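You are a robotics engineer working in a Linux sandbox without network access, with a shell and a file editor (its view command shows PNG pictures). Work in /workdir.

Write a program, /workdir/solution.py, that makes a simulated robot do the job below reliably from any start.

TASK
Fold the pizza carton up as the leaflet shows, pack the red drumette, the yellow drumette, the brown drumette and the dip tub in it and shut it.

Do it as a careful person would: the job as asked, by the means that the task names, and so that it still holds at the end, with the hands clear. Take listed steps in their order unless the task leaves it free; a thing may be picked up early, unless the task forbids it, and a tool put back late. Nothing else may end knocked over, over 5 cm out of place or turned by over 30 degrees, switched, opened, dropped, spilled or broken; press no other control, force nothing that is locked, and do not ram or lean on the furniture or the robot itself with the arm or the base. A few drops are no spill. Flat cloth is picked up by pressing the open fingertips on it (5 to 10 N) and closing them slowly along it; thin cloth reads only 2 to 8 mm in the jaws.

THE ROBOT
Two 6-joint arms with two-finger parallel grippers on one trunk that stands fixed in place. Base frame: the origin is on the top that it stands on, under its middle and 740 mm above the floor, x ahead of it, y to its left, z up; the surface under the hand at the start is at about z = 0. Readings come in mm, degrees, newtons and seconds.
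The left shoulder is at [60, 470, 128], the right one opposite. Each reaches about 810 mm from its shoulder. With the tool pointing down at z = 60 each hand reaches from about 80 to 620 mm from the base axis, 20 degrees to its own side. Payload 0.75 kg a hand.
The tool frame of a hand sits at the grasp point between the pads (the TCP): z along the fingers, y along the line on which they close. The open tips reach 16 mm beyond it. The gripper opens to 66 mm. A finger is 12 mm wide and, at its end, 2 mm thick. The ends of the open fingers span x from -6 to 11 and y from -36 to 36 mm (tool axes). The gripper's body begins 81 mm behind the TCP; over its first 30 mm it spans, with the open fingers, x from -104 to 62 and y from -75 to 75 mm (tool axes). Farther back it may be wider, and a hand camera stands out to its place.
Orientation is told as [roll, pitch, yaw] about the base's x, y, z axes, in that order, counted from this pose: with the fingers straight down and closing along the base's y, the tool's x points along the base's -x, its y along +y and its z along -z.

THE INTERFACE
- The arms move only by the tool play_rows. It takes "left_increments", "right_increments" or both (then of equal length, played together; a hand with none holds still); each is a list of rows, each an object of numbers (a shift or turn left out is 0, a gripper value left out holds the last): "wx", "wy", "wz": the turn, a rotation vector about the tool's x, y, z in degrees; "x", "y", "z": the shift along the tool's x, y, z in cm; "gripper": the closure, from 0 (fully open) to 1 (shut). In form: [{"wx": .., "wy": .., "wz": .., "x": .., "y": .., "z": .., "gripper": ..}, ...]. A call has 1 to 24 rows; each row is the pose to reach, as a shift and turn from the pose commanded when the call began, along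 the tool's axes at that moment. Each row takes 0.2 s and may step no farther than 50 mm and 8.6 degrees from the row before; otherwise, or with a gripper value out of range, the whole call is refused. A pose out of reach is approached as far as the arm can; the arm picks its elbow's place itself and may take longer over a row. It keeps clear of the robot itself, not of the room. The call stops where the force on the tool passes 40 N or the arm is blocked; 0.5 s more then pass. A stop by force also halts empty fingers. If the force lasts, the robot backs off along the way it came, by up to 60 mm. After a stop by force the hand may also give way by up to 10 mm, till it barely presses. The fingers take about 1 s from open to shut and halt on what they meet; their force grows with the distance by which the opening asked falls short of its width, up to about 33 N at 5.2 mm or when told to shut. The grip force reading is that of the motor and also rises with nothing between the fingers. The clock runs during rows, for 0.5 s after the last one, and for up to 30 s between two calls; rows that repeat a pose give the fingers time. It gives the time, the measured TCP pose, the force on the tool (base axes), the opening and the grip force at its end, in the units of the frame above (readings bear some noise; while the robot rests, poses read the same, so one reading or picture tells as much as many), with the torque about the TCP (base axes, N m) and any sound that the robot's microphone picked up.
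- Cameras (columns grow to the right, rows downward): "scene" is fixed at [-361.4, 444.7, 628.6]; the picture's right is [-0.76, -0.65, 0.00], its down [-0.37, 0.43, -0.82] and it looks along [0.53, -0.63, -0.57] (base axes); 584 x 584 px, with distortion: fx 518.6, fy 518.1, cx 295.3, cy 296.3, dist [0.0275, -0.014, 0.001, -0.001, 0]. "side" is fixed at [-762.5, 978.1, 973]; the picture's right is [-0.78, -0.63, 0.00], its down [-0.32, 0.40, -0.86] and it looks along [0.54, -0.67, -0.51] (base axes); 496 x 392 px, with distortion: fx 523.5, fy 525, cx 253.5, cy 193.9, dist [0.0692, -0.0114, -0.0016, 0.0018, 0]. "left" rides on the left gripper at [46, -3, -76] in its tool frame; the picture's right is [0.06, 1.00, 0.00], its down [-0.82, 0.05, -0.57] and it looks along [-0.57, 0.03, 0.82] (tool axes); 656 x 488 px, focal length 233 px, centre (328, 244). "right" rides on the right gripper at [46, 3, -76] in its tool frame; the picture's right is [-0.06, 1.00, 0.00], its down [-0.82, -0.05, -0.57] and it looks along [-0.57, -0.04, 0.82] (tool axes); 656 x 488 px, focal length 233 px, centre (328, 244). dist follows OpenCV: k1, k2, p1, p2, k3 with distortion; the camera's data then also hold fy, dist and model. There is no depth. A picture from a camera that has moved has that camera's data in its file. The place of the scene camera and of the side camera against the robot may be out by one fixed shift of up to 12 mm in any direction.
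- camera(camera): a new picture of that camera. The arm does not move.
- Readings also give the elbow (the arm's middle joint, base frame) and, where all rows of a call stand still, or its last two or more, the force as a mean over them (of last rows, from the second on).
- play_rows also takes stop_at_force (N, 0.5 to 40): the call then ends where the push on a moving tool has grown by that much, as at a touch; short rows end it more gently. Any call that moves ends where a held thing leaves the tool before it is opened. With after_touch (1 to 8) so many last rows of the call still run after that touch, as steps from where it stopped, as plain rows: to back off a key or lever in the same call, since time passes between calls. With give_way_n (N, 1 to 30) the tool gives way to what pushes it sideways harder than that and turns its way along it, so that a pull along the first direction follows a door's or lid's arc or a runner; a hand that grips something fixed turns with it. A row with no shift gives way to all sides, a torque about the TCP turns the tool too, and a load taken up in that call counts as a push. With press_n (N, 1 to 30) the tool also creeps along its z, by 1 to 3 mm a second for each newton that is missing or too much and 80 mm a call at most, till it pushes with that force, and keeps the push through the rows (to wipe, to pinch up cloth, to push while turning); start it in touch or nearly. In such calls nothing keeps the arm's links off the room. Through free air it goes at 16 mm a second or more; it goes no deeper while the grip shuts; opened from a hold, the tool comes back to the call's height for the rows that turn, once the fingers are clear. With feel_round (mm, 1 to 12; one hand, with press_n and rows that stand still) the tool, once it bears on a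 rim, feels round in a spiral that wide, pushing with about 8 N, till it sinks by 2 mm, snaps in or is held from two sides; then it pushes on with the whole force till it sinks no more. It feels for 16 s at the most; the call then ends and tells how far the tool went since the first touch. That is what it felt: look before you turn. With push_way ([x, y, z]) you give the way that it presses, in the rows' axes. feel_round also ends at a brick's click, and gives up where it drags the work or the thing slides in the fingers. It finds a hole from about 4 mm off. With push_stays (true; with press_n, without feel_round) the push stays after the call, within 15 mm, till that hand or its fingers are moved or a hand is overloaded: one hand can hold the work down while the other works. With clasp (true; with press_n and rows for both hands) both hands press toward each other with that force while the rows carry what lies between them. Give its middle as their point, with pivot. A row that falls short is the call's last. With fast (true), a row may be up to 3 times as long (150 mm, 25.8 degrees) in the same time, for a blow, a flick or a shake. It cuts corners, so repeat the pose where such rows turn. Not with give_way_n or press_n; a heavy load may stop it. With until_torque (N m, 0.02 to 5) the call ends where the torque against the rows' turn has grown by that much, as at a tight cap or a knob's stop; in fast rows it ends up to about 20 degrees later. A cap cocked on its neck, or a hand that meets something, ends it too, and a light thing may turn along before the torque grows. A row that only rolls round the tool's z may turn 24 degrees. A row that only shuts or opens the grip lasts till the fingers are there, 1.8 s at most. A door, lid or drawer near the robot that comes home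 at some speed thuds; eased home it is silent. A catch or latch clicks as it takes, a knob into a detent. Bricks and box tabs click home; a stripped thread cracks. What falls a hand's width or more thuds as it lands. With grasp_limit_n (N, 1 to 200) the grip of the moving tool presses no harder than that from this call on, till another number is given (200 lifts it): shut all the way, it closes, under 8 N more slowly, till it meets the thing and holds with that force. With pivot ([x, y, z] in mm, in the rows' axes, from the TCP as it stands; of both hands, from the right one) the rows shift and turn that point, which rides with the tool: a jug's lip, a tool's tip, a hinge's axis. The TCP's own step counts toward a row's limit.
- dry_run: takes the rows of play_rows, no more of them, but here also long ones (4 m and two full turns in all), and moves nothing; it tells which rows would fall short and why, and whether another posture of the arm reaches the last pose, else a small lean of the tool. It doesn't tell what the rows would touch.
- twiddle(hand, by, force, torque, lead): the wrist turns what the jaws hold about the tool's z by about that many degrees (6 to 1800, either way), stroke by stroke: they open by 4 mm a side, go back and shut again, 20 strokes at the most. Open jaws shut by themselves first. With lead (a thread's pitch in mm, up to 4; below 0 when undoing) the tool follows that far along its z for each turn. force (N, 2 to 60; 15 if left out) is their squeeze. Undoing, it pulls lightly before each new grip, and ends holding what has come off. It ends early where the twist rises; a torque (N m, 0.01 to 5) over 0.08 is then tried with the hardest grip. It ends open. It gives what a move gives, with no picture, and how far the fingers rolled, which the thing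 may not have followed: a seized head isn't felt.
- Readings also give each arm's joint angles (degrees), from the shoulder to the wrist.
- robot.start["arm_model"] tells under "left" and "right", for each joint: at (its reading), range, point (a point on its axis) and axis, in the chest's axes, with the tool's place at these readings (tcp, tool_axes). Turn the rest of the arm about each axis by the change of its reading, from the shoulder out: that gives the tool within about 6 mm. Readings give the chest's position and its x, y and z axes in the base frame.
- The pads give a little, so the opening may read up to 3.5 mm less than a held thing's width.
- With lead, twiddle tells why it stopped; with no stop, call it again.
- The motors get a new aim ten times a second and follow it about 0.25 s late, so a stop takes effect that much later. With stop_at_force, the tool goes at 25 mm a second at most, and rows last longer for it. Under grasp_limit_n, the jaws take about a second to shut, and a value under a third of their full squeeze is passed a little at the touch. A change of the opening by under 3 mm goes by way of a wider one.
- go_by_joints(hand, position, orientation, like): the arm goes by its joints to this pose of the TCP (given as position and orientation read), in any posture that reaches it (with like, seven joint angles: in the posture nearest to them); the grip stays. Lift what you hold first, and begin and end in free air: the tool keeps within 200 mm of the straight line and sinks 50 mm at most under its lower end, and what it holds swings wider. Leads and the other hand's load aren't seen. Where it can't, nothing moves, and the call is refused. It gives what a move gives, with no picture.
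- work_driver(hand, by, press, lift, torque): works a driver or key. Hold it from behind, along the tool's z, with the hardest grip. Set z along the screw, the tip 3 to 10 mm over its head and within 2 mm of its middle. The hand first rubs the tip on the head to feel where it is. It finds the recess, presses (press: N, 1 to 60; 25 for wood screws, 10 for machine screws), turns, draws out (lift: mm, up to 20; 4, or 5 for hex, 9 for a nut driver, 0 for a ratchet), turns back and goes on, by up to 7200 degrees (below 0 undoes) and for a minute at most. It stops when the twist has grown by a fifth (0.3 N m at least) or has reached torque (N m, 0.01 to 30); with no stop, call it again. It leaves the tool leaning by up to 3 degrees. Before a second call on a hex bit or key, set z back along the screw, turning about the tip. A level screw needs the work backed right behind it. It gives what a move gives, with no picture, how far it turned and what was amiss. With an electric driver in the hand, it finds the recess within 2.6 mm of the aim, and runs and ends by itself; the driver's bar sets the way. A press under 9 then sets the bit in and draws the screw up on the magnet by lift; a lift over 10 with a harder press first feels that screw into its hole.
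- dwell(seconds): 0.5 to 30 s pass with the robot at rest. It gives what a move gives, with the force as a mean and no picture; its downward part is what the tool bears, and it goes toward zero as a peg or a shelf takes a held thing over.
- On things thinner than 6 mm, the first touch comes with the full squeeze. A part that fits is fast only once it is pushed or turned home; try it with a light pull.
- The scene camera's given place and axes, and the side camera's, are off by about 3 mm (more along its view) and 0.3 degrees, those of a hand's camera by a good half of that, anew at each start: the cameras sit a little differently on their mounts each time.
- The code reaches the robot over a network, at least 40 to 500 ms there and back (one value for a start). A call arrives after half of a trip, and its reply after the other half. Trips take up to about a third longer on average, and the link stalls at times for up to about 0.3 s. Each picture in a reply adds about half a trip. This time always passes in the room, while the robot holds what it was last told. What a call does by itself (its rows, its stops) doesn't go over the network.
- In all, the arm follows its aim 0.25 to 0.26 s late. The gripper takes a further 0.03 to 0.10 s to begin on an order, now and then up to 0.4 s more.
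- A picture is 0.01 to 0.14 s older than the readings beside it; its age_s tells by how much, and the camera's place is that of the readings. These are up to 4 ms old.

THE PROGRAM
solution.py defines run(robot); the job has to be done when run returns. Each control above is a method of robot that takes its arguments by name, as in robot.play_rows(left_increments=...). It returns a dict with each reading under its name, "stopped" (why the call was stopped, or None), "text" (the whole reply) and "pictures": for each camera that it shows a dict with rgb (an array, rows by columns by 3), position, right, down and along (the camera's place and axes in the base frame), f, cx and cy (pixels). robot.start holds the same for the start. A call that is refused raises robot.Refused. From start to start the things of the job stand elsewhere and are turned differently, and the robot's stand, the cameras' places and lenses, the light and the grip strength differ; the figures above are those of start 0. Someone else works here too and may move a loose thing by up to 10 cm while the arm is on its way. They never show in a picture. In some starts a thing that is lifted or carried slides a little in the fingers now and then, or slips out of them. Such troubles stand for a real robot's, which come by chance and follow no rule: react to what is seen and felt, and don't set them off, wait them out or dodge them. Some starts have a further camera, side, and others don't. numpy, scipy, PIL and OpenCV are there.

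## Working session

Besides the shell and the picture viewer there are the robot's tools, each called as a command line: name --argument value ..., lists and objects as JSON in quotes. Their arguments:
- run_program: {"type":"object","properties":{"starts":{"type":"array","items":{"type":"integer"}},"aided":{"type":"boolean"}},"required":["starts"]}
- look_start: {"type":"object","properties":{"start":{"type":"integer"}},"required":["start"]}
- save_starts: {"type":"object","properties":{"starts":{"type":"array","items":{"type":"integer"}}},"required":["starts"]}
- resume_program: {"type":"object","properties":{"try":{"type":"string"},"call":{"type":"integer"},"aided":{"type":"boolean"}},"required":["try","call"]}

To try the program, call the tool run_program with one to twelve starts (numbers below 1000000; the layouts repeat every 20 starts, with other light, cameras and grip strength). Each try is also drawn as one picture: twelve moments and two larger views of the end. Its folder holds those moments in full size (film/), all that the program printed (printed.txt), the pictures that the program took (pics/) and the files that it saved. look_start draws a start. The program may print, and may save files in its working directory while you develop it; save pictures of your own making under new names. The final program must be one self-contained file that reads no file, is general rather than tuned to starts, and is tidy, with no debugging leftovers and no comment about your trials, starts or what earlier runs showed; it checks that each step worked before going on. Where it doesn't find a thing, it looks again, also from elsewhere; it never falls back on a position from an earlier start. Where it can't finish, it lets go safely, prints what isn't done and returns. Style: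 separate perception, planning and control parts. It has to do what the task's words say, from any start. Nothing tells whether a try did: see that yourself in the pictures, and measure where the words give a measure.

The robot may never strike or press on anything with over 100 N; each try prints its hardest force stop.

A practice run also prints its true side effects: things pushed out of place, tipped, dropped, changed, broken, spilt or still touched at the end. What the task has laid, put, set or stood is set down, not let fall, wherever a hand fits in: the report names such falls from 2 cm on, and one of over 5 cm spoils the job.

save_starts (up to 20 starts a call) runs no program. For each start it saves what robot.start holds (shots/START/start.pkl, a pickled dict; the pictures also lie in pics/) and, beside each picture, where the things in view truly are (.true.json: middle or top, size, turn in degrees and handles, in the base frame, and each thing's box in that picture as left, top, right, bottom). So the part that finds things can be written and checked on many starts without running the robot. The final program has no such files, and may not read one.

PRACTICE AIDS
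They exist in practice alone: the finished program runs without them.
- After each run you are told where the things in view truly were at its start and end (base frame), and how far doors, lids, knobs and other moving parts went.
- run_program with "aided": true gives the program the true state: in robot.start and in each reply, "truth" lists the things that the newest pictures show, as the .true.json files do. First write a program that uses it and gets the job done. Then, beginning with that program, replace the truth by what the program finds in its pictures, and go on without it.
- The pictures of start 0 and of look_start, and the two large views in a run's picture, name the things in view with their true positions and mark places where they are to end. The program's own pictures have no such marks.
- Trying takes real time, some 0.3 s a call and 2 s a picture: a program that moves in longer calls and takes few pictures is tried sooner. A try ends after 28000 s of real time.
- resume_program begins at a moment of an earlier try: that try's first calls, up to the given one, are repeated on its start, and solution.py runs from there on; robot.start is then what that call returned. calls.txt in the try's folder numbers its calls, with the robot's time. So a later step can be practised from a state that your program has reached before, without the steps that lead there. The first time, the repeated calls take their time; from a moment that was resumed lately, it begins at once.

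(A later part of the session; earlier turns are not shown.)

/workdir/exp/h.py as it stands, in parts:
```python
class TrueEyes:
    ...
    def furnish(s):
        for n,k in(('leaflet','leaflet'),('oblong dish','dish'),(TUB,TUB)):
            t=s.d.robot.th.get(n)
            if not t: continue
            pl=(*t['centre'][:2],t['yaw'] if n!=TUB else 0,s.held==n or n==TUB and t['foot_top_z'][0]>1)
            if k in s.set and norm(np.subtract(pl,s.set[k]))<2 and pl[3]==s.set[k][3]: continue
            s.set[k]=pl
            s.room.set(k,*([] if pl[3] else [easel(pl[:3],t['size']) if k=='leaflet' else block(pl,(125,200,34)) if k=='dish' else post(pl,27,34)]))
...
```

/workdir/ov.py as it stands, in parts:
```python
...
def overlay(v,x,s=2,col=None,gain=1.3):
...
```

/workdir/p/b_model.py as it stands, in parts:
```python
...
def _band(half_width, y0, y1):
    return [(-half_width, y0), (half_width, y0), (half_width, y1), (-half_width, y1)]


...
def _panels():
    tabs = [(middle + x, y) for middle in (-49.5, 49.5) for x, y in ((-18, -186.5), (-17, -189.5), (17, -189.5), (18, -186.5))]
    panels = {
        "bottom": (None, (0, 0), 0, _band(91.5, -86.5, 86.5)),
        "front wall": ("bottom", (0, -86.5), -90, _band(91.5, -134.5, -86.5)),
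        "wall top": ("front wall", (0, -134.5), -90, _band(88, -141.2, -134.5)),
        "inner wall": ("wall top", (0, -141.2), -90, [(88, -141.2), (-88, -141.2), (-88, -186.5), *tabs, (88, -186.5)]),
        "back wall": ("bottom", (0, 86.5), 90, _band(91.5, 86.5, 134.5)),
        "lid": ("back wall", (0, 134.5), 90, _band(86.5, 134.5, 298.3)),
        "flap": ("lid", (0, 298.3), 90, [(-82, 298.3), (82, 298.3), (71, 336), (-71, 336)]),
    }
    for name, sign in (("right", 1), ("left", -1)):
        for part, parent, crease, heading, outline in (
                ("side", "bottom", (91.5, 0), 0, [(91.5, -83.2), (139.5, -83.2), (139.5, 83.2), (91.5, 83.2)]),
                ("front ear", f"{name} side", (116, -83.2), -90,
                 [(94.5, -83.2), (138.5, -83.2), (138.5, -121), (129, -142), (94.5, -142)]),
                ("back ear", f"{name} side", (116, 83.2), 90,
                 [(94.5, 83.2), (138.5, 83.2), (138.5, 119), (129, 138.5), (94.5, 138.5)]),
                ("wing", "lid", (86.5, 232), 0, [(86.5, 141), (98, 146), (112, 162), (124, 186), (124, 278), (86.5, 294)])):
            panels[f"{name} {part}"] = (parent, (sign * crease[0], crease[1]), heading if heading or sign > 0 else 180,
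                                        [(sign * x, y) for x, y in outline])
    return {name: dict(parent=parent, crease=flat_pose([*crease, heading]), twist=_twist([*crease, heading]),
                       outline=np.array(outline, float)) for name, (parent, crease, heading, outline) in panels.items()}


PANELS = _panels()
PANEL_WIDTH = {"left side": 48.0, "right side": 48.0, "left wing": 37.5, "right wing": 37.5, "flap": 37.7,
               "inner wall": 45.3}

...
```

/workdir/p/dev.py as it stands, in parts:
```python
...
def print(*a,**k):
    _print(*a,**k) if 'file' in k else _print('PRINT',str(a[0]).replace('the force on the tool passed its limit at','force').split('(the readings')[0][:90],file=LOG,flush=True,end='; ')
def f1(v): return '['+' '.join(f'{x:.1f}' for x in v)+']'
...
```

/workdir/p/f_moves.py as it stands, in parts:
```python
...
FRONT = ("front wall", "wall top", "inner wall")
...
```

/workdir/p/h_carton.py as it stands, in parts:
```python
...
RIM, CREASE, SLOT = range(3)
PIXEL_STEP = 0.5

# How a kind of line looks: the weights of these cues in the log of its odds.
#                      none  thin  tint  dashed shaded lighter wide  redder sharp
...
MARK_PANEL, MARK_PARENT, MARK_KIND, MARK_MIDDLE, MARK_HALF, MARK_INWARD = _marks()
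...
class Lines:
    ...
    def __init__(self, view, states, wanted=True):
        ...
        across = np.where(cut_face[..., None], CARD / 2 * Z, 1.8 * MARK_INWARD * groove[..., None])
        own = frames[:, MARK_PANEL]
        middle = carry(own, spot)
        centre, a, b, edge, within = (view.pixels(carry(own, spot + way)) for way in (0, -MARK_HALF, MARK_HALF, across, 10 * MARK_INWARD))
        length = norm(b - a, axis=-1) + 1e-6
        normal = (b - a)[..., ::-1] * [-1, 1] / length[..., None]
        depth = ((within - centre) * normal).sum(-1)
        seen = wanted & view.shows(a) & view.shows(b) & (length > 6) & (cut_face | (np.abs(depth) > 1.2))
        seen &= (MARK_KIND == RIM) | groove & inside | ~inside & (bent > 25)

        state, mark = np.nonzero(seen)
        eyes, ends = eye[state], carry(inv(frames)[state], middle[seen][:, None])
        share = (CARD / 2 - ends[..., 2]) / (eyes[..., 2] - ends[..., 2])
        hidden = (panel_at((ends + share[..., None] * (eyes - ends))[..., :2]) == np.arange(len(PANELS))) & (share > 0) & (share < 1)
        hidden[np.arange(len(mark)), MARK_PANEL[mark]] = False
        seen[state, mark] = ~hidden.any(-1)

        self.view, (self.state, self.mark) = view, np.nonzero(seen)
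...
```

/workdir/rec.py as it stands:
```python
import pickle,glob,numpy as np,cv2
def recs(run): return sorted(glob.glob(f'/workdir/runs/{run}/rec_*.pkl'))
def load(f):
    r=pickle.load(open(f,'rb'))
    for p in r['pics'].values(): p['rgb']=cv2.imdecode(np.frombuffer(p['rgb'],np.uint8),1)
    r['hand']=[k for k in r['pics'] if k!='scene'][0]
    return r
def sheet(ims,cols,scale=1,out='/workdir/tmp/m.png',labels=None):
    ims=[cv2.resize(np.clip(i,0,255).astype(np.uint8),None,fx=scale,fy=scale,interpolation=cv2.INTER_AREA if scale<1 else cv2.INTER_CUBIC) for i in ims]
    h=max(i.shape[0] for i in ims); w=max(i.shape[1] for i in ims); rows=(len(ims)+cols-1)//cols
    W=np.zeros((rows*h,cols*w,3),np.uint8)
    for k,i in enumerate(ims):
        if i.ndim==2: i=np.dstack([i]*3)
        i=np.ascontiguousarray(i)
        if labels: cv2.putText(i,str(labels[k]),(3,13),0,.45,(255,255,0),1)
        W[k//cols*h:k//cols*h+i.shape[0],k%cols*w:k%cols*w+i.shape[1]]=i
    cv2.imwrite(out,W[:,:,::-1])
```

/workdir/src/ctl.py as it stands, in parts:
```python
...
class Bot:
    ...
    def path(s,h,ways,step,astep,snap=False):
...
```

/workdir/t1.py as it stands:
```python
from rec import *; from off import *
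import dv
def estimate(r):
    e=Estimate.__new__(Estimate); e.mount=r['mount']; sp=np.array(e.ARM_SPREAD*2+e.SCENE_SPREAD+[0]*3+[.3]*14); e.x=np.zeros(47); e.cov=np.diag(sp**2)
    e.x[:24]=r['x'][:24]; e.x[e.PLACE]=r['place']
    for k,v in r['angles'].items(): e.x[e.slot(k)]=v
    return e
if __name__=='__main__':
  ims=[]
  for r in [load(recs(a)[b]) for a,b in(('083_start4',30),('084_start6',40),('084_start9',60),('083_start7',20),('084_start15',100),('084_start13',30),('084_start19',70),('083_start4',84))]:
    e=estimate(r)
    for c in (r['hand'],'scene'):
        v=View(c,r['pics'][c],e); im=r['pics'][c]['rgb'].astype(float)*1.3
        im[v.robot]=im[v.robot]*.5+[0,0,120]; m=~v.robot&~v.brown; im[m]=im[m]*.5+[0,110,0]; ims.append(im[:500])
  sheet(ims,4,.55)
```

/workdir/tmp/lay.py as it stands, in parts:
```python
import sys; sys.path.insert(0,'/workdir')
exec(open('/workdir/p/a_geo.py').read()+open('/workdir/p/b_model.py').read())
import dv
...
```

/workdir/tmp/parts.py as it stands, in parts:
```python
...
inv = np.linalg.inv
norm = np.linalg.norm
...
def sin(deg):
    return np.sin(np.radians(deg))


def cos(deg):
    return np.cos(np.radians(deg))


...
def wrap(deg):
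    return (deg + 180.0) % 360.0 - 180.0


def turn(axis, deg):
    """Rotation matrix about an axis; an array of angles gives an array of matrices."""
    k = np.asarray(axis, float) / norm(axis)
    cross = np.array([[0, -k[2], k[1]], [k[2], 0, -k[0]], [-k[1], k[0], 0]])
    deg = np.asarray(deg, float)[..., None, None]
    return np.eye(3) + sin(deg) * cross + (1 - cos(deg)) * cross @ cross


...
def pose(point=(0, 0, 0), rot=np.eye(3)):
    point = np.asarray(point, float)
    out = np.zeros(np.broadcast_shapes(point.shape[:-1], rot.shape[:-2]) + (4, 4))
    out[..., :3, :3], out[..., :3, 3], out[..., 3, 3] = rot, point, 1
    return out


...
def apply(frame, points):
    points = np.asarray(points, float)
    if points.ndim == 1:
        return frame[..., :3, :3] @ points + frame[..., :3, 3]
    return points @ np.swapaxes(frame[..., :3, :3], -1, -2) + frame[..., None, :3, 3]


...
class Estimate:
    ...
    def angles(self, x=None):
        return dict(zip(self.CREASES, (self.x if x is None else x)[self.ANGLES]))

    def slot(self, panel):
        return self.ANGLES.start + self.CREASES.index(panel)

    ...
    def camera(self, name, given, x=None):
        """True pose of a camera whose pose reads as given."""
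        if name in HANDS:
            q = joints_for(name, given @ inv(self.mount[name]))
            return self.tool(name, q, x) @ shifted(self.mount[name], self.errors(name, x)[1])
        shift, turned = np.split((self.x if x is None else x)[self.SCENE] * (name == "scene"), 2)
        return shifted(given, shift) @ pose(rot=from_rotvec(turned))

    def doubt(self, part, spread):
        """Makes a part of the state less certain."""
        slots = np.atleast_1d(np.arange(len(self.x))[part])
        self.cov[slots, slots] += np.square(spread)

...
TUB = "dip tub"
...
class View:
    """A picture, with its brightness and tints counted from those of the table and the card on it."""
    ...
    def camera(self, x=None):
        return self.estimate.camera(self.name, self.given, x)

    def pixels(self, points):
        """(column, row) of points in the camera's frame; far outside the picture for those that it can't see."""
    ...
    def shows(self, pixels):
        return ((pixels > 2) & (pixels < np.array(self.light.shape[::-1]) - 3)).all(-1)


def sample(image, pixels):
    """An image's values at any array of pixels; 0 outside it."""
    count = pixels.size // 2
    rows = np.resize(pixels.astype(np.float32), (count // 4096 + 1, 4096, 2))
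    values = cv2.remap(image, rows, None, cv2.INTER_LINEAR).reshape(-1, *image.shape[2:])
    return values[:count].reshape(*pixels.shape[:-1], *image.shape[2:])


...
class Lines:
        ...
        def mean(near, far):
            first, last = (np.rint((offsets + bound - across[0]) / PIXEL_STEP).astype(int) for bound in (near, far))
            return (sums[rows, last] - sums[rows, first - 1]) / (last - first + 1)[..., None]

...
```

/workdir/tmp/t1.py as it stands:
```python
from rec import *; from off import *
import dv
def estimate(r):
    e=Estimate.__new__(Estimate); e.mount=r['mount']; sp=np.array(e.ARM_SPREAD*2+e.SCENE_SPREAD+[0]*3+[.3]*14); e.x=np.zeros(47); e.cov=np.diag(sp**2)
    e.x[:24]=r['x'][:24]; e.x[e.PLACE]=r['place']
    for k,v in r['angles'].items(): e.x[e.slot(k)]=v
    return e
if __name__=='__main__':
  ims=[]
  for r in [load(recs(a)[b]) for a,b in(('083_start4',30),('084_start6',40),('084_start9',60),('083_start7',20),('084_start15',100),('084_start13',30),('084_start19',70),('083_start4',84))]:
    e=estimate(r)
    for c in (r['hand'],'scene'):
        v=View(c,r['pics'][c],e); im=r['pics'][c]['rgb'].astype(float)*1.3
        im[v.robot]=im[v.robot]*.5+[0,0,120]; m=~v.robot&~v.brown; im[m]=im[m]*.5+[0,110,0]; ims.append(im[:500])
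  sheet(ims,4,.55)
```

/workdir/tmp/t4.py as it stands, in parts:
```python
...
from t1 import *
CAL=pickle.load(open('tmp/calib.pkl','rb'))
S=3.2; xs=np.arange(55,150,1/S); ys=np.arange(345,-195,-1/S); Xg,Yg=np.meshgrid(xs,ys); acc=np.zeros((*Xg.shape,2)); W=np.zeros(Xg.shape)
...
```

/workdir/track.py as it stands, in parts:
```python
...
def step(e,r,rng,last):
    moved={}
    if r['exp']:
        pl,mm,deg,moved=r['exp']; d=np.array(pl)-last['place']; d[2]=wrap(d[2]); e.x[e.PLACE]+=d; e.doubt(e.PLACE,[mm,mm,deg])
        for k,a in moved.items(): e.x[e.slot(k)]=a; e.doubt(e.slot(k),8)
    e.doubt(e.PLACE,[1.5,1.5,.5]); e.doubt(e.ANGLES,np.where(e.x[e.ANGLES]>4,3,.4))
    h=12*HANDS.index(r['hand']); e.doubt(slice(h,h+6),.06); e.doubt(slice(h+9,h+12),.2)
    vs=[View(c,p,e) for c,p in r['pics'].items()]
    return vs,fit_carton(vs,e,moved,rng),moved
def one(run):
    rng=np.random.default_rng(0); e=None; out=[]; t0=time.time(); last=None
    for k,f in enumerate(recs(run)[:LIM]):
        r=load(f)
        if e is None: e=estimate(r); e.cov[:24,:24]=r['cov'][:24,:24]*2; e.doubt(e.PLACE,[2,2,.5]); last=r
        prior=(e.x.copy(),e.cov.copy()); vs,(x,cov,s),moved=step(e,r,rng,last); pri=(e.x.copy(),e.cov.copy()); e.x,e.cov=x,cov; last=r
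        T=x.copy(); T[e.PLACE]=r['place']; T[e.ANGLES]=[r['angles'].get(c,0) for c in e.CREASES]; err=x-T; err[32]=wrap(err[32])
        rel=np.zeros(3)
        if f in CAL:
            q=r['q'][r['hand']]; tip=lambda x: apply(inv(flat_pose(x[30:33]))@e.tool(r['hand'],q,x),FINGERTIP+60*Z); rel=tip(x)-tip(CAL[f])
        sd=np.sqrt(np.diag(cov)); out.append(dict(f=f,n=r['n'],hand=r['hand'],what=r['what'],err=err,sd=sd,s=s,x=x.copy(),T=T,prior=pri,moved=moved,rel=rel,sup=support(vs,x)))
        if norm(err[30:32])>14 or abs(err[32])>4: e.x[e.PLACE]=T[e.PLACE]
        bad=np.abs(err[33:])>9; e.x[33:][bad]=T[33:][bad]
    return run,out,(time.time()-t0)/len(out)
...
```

View /workdir/tmp/m.png

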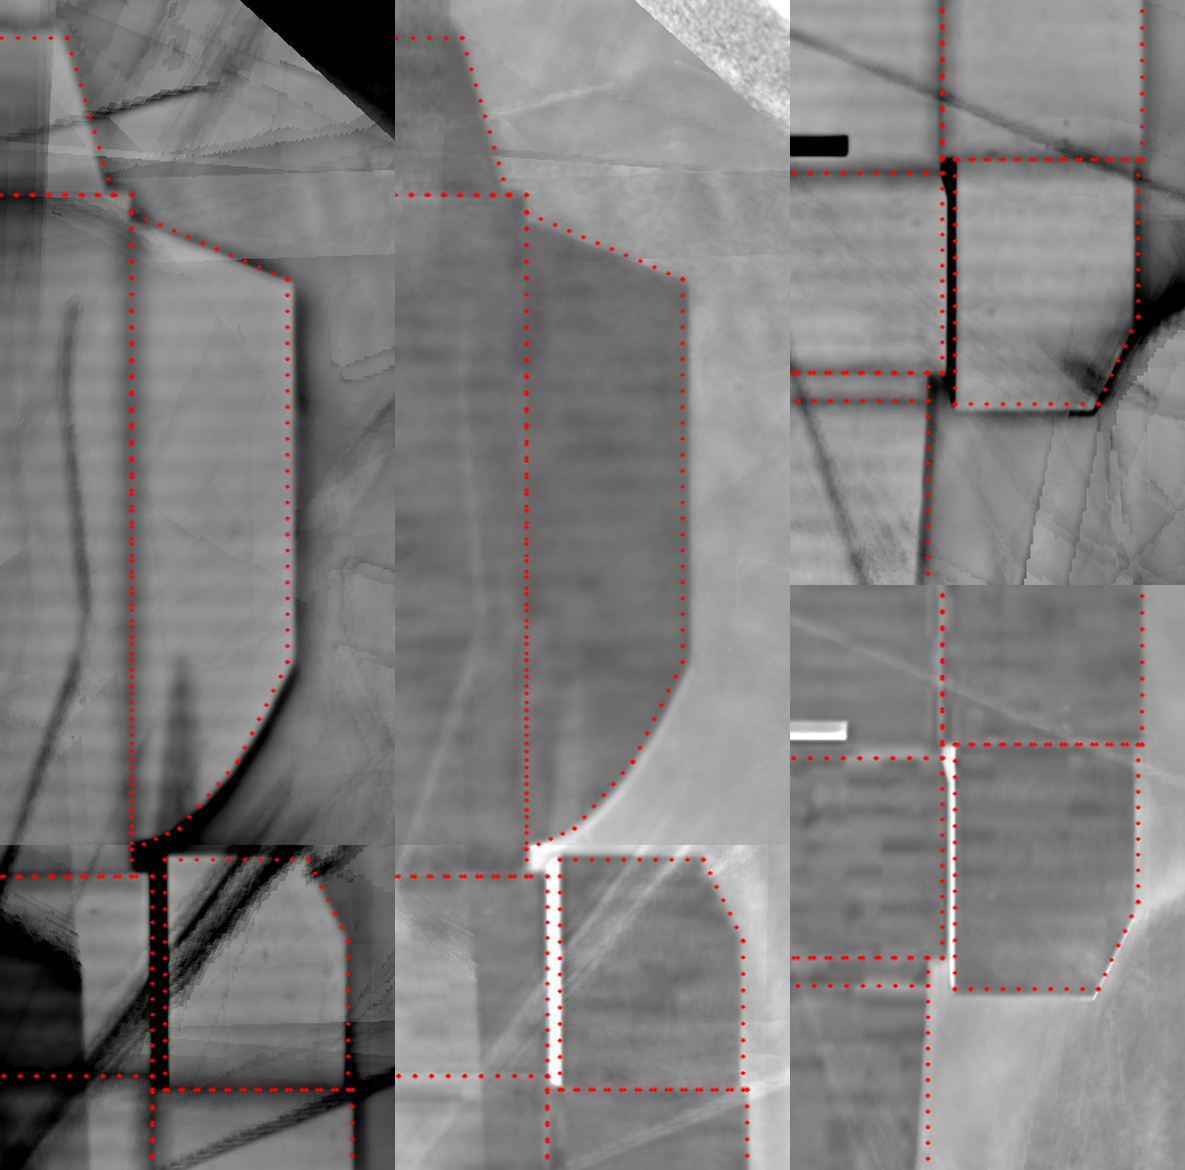

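```bash
cd /workdir && python3 - <<'E'
s=open('p/b_model.py').read()
s=s.replace("_band(91.5, -134.5, -86.5)","_band(92.5, -134.5, -86.5)").replace("[(88, -141.2), (-88, -141.2), (-88, -186.5), *tabs, (88, -186.5)]","[(88.3, -141.2), (-88.3, -141.2), (-86, -186.8), *tabs, (86, -186.8)]").replace("(-18, -186.5), (-17, -189.5), (17, -189.5), (18, -186.5)","(-18, -186.8), (-17, -189.5), (17, -189.5), (18, -186.8)")
s=s.replace("_band(91.5, 86.5, 134.5)","_band(91.2, 86.5, 134.5)").replace("[(-82, 298.3), (82, 298.3), (71, 336), (-71, 336)]","[(-82, 298.3), (82, 298.3), (70.3, 337.3), (-70.3, 337.3)]")
s=s.replace("[(94.5, -83.2), (138.5, -83.2), (138.5, -121), (129, -142), (94.5, -142)]","[(94.8, -83.2), (137.7, -83.2), (137.7, -121), (128, -143.2), (94.8, -143.2)]")
s=s.replace("[(94.5, 83.2), (138.5, 83.2), (138.5, 119), (129, 138.5), (94.5, 138.5)]","[(94.8, 83.2), (137.7, 83.2), (137.7, 119), (127.5, 139), (94.8, 139)]")
s=s.replace("[(86.5, 141), (98, 146), (112, 162), (124, 186), (124, 278), (86.5, 294)]","[(86.5, 141), (99, 145.5), (113, 161), (125.6, 185), (125.6, 276.5), (86.5, 292)]")
s=s.replace('''"left wing": 37.5, "right wing": 37.5, "flap": 37.7,
               "inner wall": 45.3}''','''"left wing": 39.0, "right wing": 39.0, "flap": 39.0}''')
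open('p/b_model.py','w').write(s)
s=open('p/h_carton.py').read()
s=s.replace('''        seen &= (MARK_KIND == RIM) | groove & inside | ~inside & (bent > 25)
''','''        seen &= (MARK_KIND == RIM) | groove & inside & (MARK_PANEL != WALL_TOP) | ~inside & (bent > 25)
''').replace("PIXEL_STEP = 0.5\n",'PIXEL_STEP = 0.5\nWALL_TOP = list(PANELS).index("wall top")  # seen from inside, its two creases look like one\n')
open('p/h_carton.py','w').write(s)
s=open('track.py').read()
s=s.replace("e.doubt(e.ANGLES,np.where(e.x[e.ANGLES]>4,3,.4))","""A=e.angles(); locked=A['wall top']+A['inner wall']>165; e.doubt(e.ANGLES,[.3 if A[c]<4 or locked and (c in FRONT or 'front ear' in c or 'side' in c) else 1 if c in FRONT[1:] else 2.5 for c in e.CREASES])
    if locked:
        for c in(*FRONT,'left front ear','right front ear'): e.x[e.slot(c)]=90; e.cov[e.slot(c),:]=e.cov[:,e.slot(c)]=0; e.doubt(e.slot(c),1.5)""")
s=s.replace("err[32]=wrap(err[32])","err[32]=wrap(err[32]); err[33:]*=['pizza carton '+{'flap':'lid flap','left wing':'left lid wing','right wing':'right lid wing'}.get(c,c) in r['live'] for c in e.CREASES]; a,b=e.slot('wall top'),e.slot('inner wall'); err[a]+=err[b]; err[b]=0")
open('track.py','w').write(s)
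E
grep -n '"inner wall"\]' p/f_moves.py p/n_skills.py | head -5; export OMP_NUM_THREADS=1; time python3 track.py 200 0 2 4 5 | cut -c1-1500
```

```text
p/f_moves.py:70:    if angles["inner wall"] > 80:
p/f_moves.py:132:    return apply(panel_frames({"front wall": wall, "wall top": top, "inner wall": bend - top})["inner wall"], [0, -141.2 - far, -off])
p/f_moves.py:162:    wall, bend = angles["front wall"], angles["wall top"] + angles["inner wall"]
083_start4 95 1.6s place [1.2 1.9 2.4] yaw [0.3 0.7 1.0] rel [1.4 2.8 4.3] ang [2.6 4.9 12.5] score [72 152 197]
     215l s219 LFE87>75~3 | 516r s158 rel4 | 571l s72 fla56>47~2
084_start6 126 1.3s place [1.6 2.6 4.0] yaw [0.3 0.7 1.2] rel [1.6 3.1 11.9] ang [2.4 6.5 52.5] score [42 79 161]
     88r s160 LS10>1~1 | 257l s190 LFE86>76~2 | 328r s113 rel10 | 348r s74 RW11>0~1 | 417l s130 rel4 | 603r s85 rel11 | 607r s88 rel12 | 618l s74 rel4 | 732r s45 rel6 lid*67>95~2 fla*35>88~9 | 734r s72 rel5
084_start13 57 1.5s place [3.4 4.4 5.2] yaw [0.5 0.7 0.9] rel [1.0 1.7 2.5] ang [3.7 13.4 31.5] score [71 107 176]
     289r s131 RFE87>69~1 | 298r s71 RFE*85>102~1 | 303l s106 FW50>74~1 RS73>89~1 RFE76>85~3 | 309r s98 RFE88>74~3 LFE77>90~2 | 318r s131 RS73>86~2 RFE76>88~4 | 341r s144 RS72>83~3 | 355l s164 FW48>59~1 WT43>0~2 | 361r s84 WT43>43~2 | 370r s107 WT44>43~2 RS72>92~3
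084_start15 159 1.3s place [2.1 3.0 21.6] yaw [0.2 0.5 43.9] rel [1.4 2.8 32.5] ang [2.1 4.0 19.7] score [-90 141 208]
     122l s-72 rel22 | 166l s-86 rel12 | 181l s-89 rel12 | 196l s-79 rel31 | 211l s-80 rel33 | 226l s-90 rel16 | 288l s-72 rel18 | 384r s163 LS54>37~3 | 530l s180 RFE86>67~1 | 593l s244 LW*9>0~3 | 933r s62 fla58>44~3 | 944r s70 BW*87>99~1 lid*92>79~3
real	6m12.277s
user	10m1.729s
sys	0m2.394s
```

```bash
cd /workdir && cat > show.py <<'E'
import sys; from ov import *
res={r:o for r,o,t in pickle.load(open('tmp/track.pkl','rb'))}; ims=[]
for a in sys.argv[1:]:
    run,n=a.split('@'); o=[o for k in res if k.endswith('start'+run) for o in res[k] if o['n']==int(n)][0]; r=load(o['f']); e=estimate(r); e.x=o['x']
    print(a,r['what'],r['exp'] and r['exp'][1:],'err',f1(o['err'][30:33]),'sd',f1(o['sd'][30:33]),'rel',f1(o['rel']))
    ims+=[overlay(View(r['hand'],r['pics'][r['hand']],e),e.x,1.2),overlay(View('scene',r['pics']['scene'],e),e.x,1.5)]
rows=[np.hstack([ims[i][:360],ims[i+1][:360]]) for i in range(0,len(ims),2)]
sheet(rows,1 if len(rows)<4 else 2,1 if len(rows)<4 else .72,labels=sys.argv[1:])
E
python3 show.py 15@530 15@593 6@328 6@603 6@732 15@944
```

```text
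15@530 check (2, 1, {'right side': 88}) err [-0.5 1.3 0.3] sd [1.1 0.9 0.2] rel [1.4 -0.8 0.3]
15@593 check (8, 2, {'left wing': 10.54}) err [-2.6 0.7 0.7] sd [1.1 0.9 0.2] rel [-0.4 -0.1 0.8]
6@328 check (20, 8, {}) err [1.2 -3.2 -1.0] sd [1.2 1.1 0.2] rel [6.3 -7.5 -0.5]
6@603 check (20, 8, {}) err [-0.3 -1.8 -1.0] sd [1.3 1.5 0.3] rel [8.5 7.3 -0.6]
6@732 check (4, 2, {'back wall': 88, 'lid': 90, 'flap': 88}) err [3.1 1.9 0.6] sd [1.3 1.1 0.3] rel [1.5 -4.7 -3.1]
15@944 check (4, 2, {'back wall': 88, 'lid': 90, 'flap': 88}) err [-3.2 2.2 -0.5] sd [1.0 1.0 0.3] rel [1.6 -0.4 -0.9]
```

View /workdir/tmp/m.png

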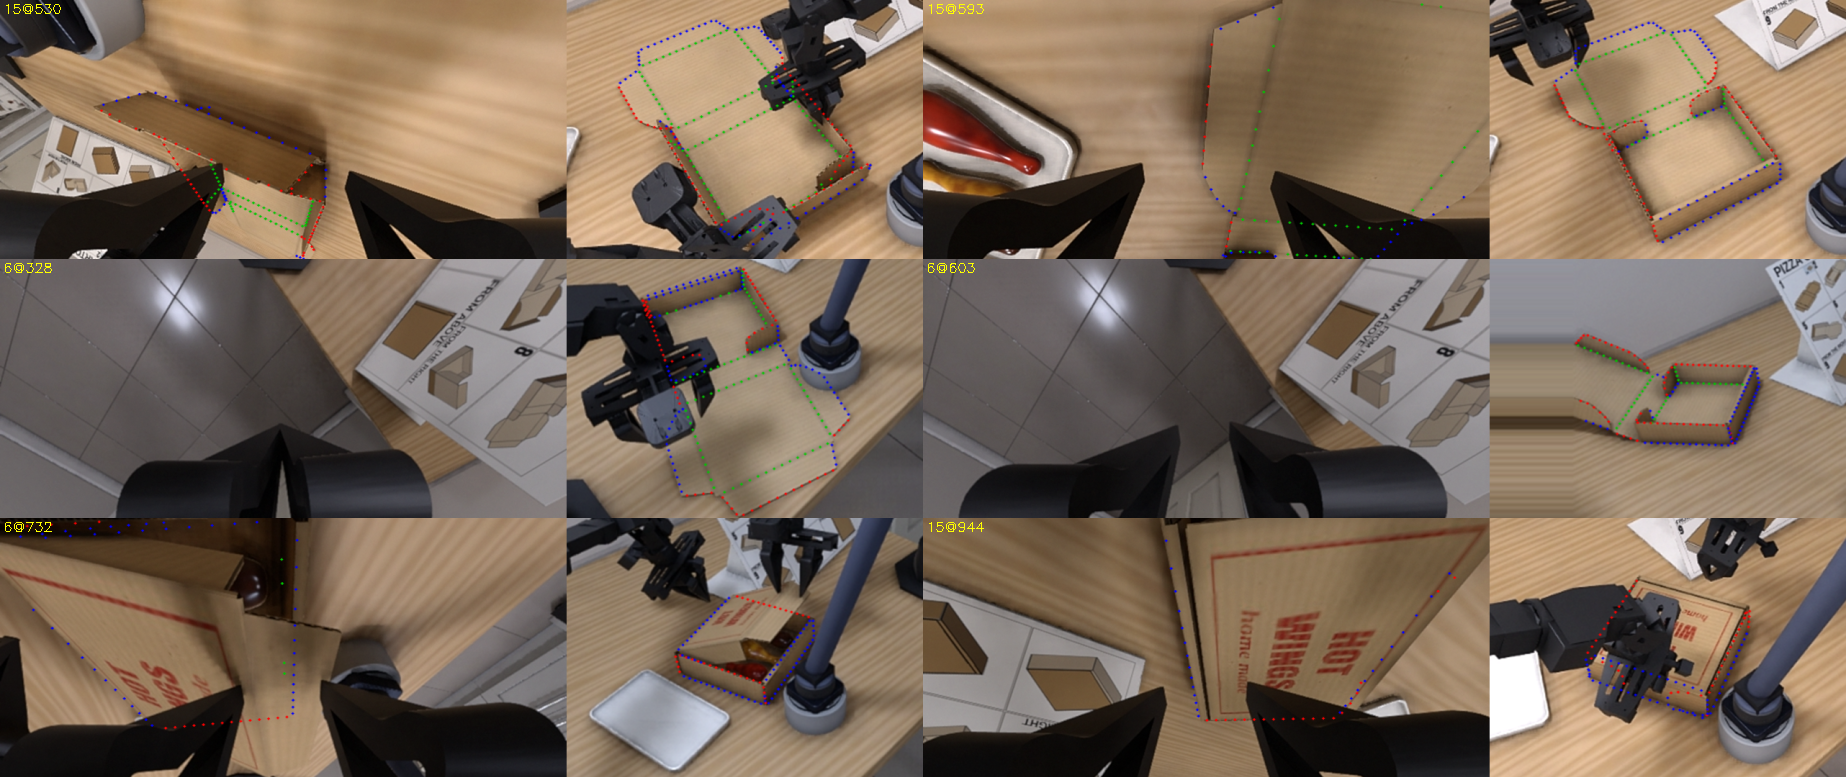

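```bash
cd /workdir && cat > tmp/t5.py <<'E'
import sys; sys.path.insert(0,'/workdir')
from t1 import *
ims=[];L=[]
for run,ks in(('083_start4',(0,1,2,4,8,10,11,-2,-1)),('084_start15',(0,1,4,-3,-1)),('084_start6',(3,-4))):
    fs=[f for f in recs(run) if pickle.load(open(f,'rb'))['what']!='check']
    for k in ks:
        r=load(fs[k]); ims.append(r['pics'][r['hand']]['rgb'][:400]*1.15); L.append((run[9:],r['n'],r['what']))
sheet(ims,4,.62,labels=L)
E
python3 tmp/t5.py
```

```text
Traceback (most recent call last):
  File "/workdir/tmp/t5.py", line 7, in <module>
    r=load(fs[k]); ims.append(r['pics'][r['hand']]['rgb'][:400]*1.15); L.append((run[9:],r['n'],r['what']))
           ~~^^^
IndexError: list index out of range
```

View /workdir/tmp/m.png

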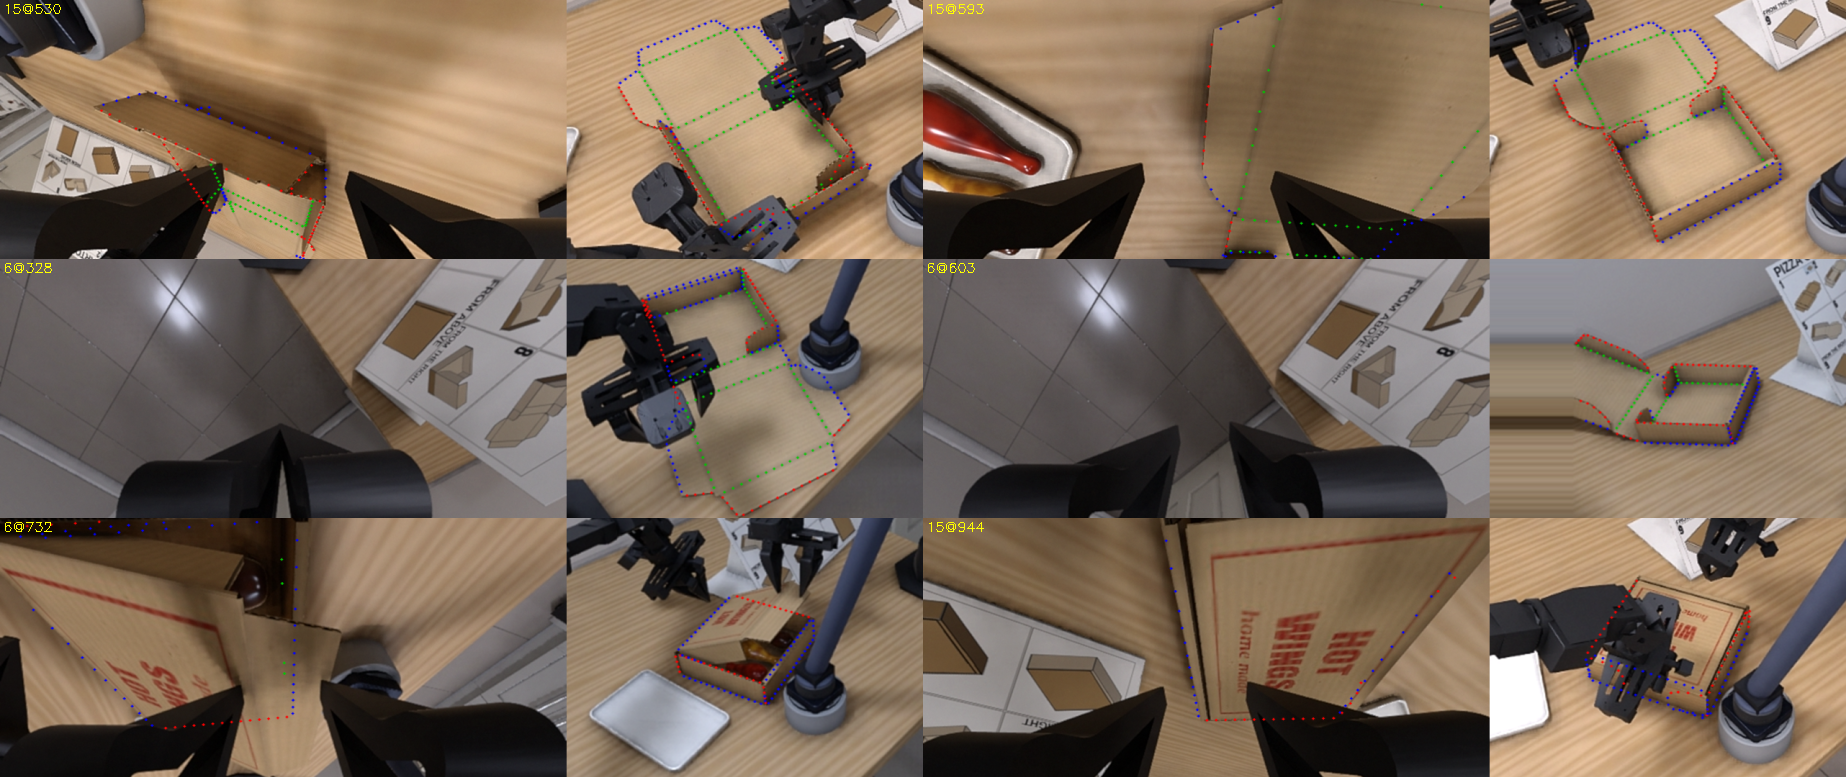

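```bash
cd /workdir && sed -i "s/(0,1,2,4,8,10,11,-2,-1)/(0,1,2,4,5,-2,-1)/; s/(0,1,4,-3,-1)/(0,1,-4,-3,-2,-1)/; s/(3,-4)/(3,-5,-4)/" tmp/t5.py && python3 tmp/t5.py && echo ok
```

```text
ok
```

View /workdir/tmp/m.png

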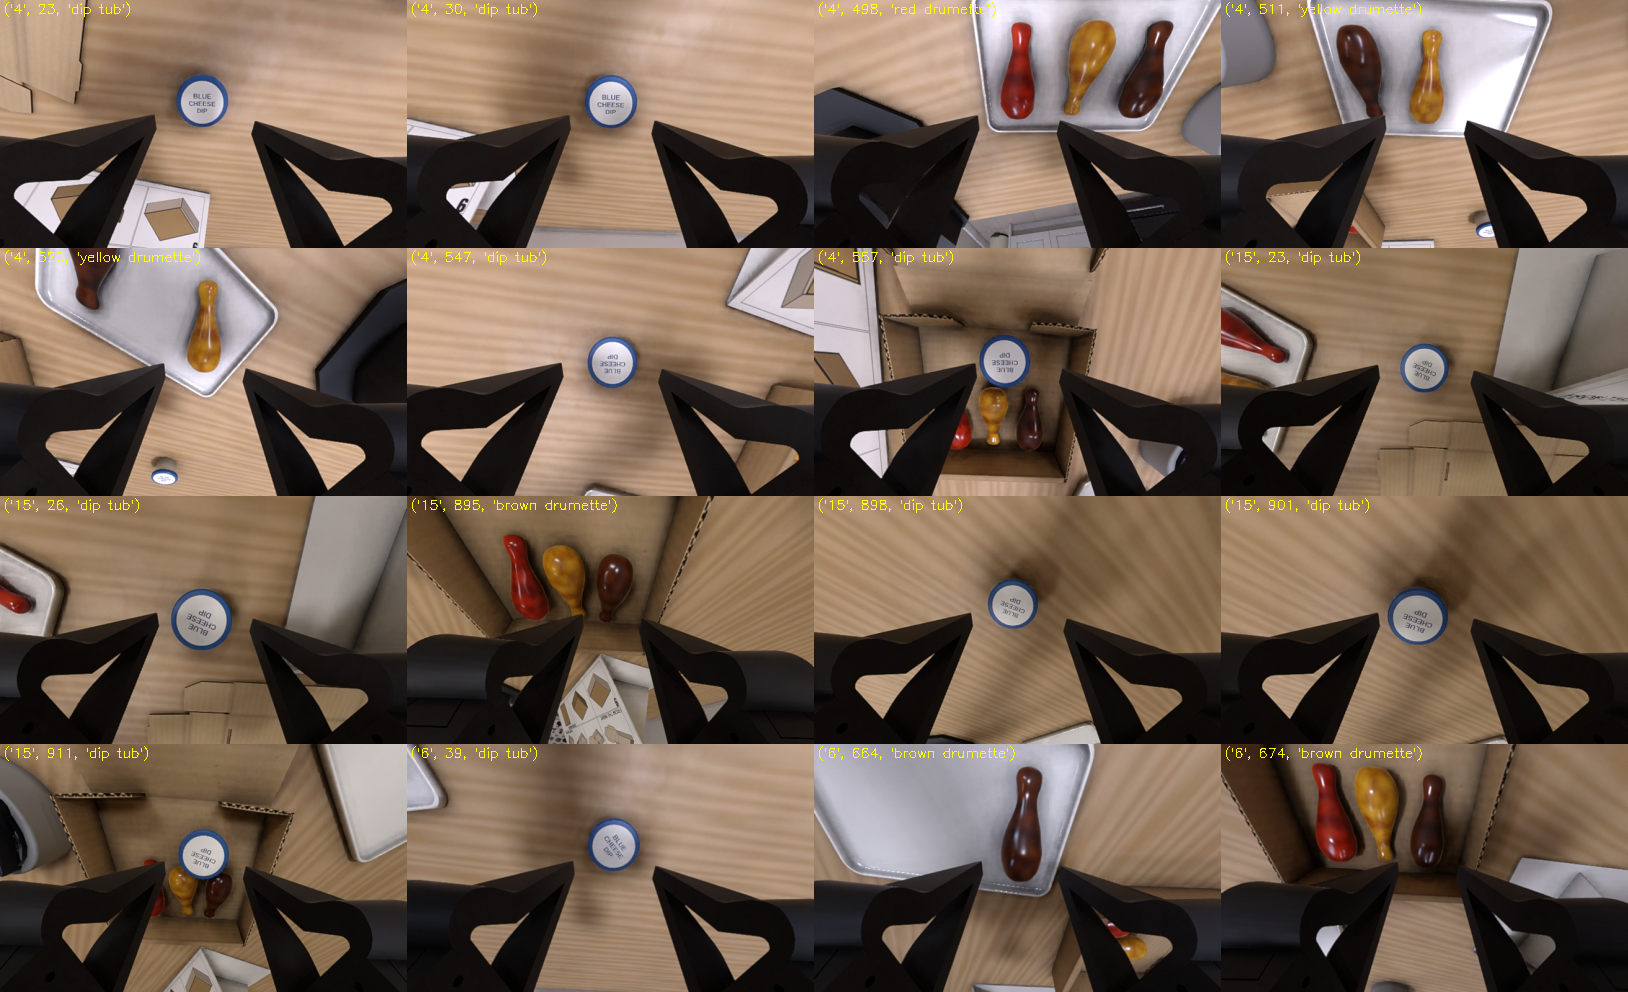

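```bash
cd /workdir && cat > tmp/t6.py <<'E'
import sys; sys.path.insert(0,'/workdir')
from t1 import *
CAL=pickle.load(open('tmp/calib.pkl','rb')); st={}; S=3; Xg,Yg=np.meshgrid(np.arange(-55,55,1/S),np.arange(-30,30,1/S)); ims=[]
for f,x in list(CAL.items()):
    r=pickle.load(open(f,'rb'))
    if r['what']=='check' and r['n']%5: continue
    r=load(f); e=estimate(r); e.x=x.copy()
    for c,p in r['pics'].items():
        v=View(c,p,e); Ci=inv(v.camera()); lay=np.dstack([v.light,v.warmth,v.redness,~v.robot]).astype(np.float32)
        for n,t in r['things'].items():
            if n not in r['live'] or n=='leaflet' : continue
            F=pose([*t['centre'][:2],t['foot_top_z'][0]],turn(Z,t['yaw'])); inside=norm(np.subtract(t['centre'][:2],r['place'][:2]))<90
            if 'drum' in n: pts={n+(' in' if inside else ''):[(x_,y_,16) for x_ in range(-30,0,4) for y_ in(-8,-4,0,4,8)]}
            elif n==TUB: pts={'lid':[(16*cos(a),16*sin(a),33) for a in range(0,360,20)],'ring':[(23.5*cos(a),23.5*sin(a),33) for a in range(0,360,20)]}
            else: pts={'dish':[(x_,y_,5) for x_ in(-50,50) for y_ in range(-80,81,10)]}
            for k,P in pts.items():
                px=v.pixels(apply(Ci@F,P)); s=sample(lay,px)[v.shows(px)]
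                if c!='scene' and r['what']!=n and k!='dish' or inside and (c=='scene' or r['what']=='check'): continue
                st.setdefault((k,c=='scene'),[]).append(s)
            if c!='scene' and r['what']==n and 'drum' in n and not inside and len(ims)<9:
                px=v.pixels(apply(Ci@F,np.dstack([Xg,Yg,0*Xg+14]).reshape(-1,3))).reshape(*Xg.shape,2); im=np.ascontiguousarray(sample(p['rgb'],px))
                for g in range(-50,51,10): im[:,(g+55)*S]=im[:,(g+55)*S]//2
                for g in range(-20,21,10): im[(g+30)*S]=im[(g+30)*S]//2
                ims.append(im*1.3)
    A=r['angles']
    if r['what'].endswith('tte') and A.get('back wall',0)>15:
        v=View(r['hand'],r['pics'][r['hand']],e); lay=np.dstack([v.light,v.warmth,v.redness,~v.robot]).astype(np.float32)
        px=v.pixels(apply(inv(v.camera())@e.carton,[(sx*89,y_,z_) for sx in(1,-1) for y_ in range(-70,71,10) for z_ in(8,16,24,36)])); s=sample(lay,px)[v.shows(px)]; st.setdefault(('wall',False),[]).append(s[s[:,3]>.9])
for k in sorted(st):
    s=np.vstack(st[k]); rb=(s[:,3]<.5).mean(); s2=s[s[:,3]>.5] if k[1] or 'dish' in k[0] else s
    print(k,len(s),f'robot{rb:.2f}',*[np.round(np.percentile(q,[5,25,50,75,95]),2) for q in(s2[:,0],s2[:,1]-s2[:,2],s2[:,2])])
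sheet(ims,3,1.3)
E
python3 tmp/t6.py
```

```text
('brown drumette', False) 200 robot0.10 [-1.9  -1.54 -1.31 -1.02 -0.26] [-0.29 -0.14  0.03  0.15  0.28] [-0.03  0.21  0.43  0.54  0.63]
('brown drumette', True) 6840 robot0.09 [-1.39 -1.16 -1.02 -0.76 -0.11] [-0.25 -0.13  0.03  0.12  0.27] [-0.01  0.24  0.4   0.48  0.58]
('brown drumette in', False) 120 robot0.17 [-1.69 -1.45 -1.26 -1.08 -0.42] [-0.27 -0.16 -0.07  0.08  0.3 ] [-0.02  0.19  0.33  0.47  0.61]
('dish', False) 1607 robot0.24 [-0.14  0.18  0.33  0.41  0.55] [-0.28 -0.26 -0.25 -0.24 -0.21] [-0.18 -0.17 -0.16 -0.15 -0.13]
('dish', True) 2315 robot0.16 [-0.27  0.18  0.33  0.42  0.51] [-0.28 -0.27 -0.26 -0.24 -0.13] [-0.18 -0.17 -0.17 -0.16  0.02]
('lid', False) 648 robot0.04 [-0.13  0.18  0.26  0.4   0.59] [-0.29 -0.26 -0.24 -0.22 -0.2 ] [-0.19 -0.17 -0.17 -0.16 -0.1 ]
('lid', True) 1602 robot0.14 [0.16 0.39 0.54 0.6  0.68] [-0.3  -0.28 -0.26 -0.25 -0.23] [-0.19 -0.18 -0.18 -0.17 -0.16]
('red drumette', False) 200 robot0.00 [-1.56 -1.21 -1.04 -0.71 -0.15] [-0.29 -0.12  0.01  0.15  0.31] [0.29 0.8  1.01 1.19 1.35]
('red drumette', True) 6080 robot0.08 [-1.12 -0.94 -0.79 -0.6   0.05] [-0.26 -0.05  0.1   0.21  0.37] [0.27 0.85 1.05 1.13 1.26]
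('red drumette in', False) 120 robot0.00 [-1.59 -1.31 -1.13 -0.82 -0.21] [-0.28 -0.12 -0.01  0.15  0.36] [0.42 0.81 1.02 1.2  1.35]
('ring', False) 648 robot0.60 [-0.96 -0.77 -0.52 -0.15  0.34] [-0.8  -0.74 -0.63 -0.25  0.03] [-0.78 -0.66 -0.44 -0.16  0.03]
('ring', True) 1602 robot0.22 [-0.69 -0.46 -0.31 -0.16  0.03] [-0.67 -0.59 -0.51 -0.41 -0.27] [-0.57 -0.45 -0.37 -0.22 -0.13]
('wall', False) 1186 robot0.00 [-2.03 -1.16 -0.81 -0.6  -0.36] [0.06 0.12 0.2  0.27 0.35] [0.05 0.09 0.12 0.18 0.28]
('yellow drumette', False) 240 robot0.00 [-0.89 -0.68 -0.55 -0.38 -0.12] [0.1  0.69 0.9  1.04 1.19] [0.09 0.16 0.2  0.24 0.32]
('yellow drumette', True) 6440 robot0.07 [-0.66 -0.39 -0.26 -0.12  0.17] [0.08 0.45 0.73 0.91 1.12] [0.07 0.13 0.16 0.2  0.29]
('yellow drumette in', False) 120 robot0.00 [-0.89 -0.62 -0.37 -0.19  0.23] [0.02 0.58 0.88 1.03 1.27] [0.06 0.14 0.2  0.25 0.36]
```

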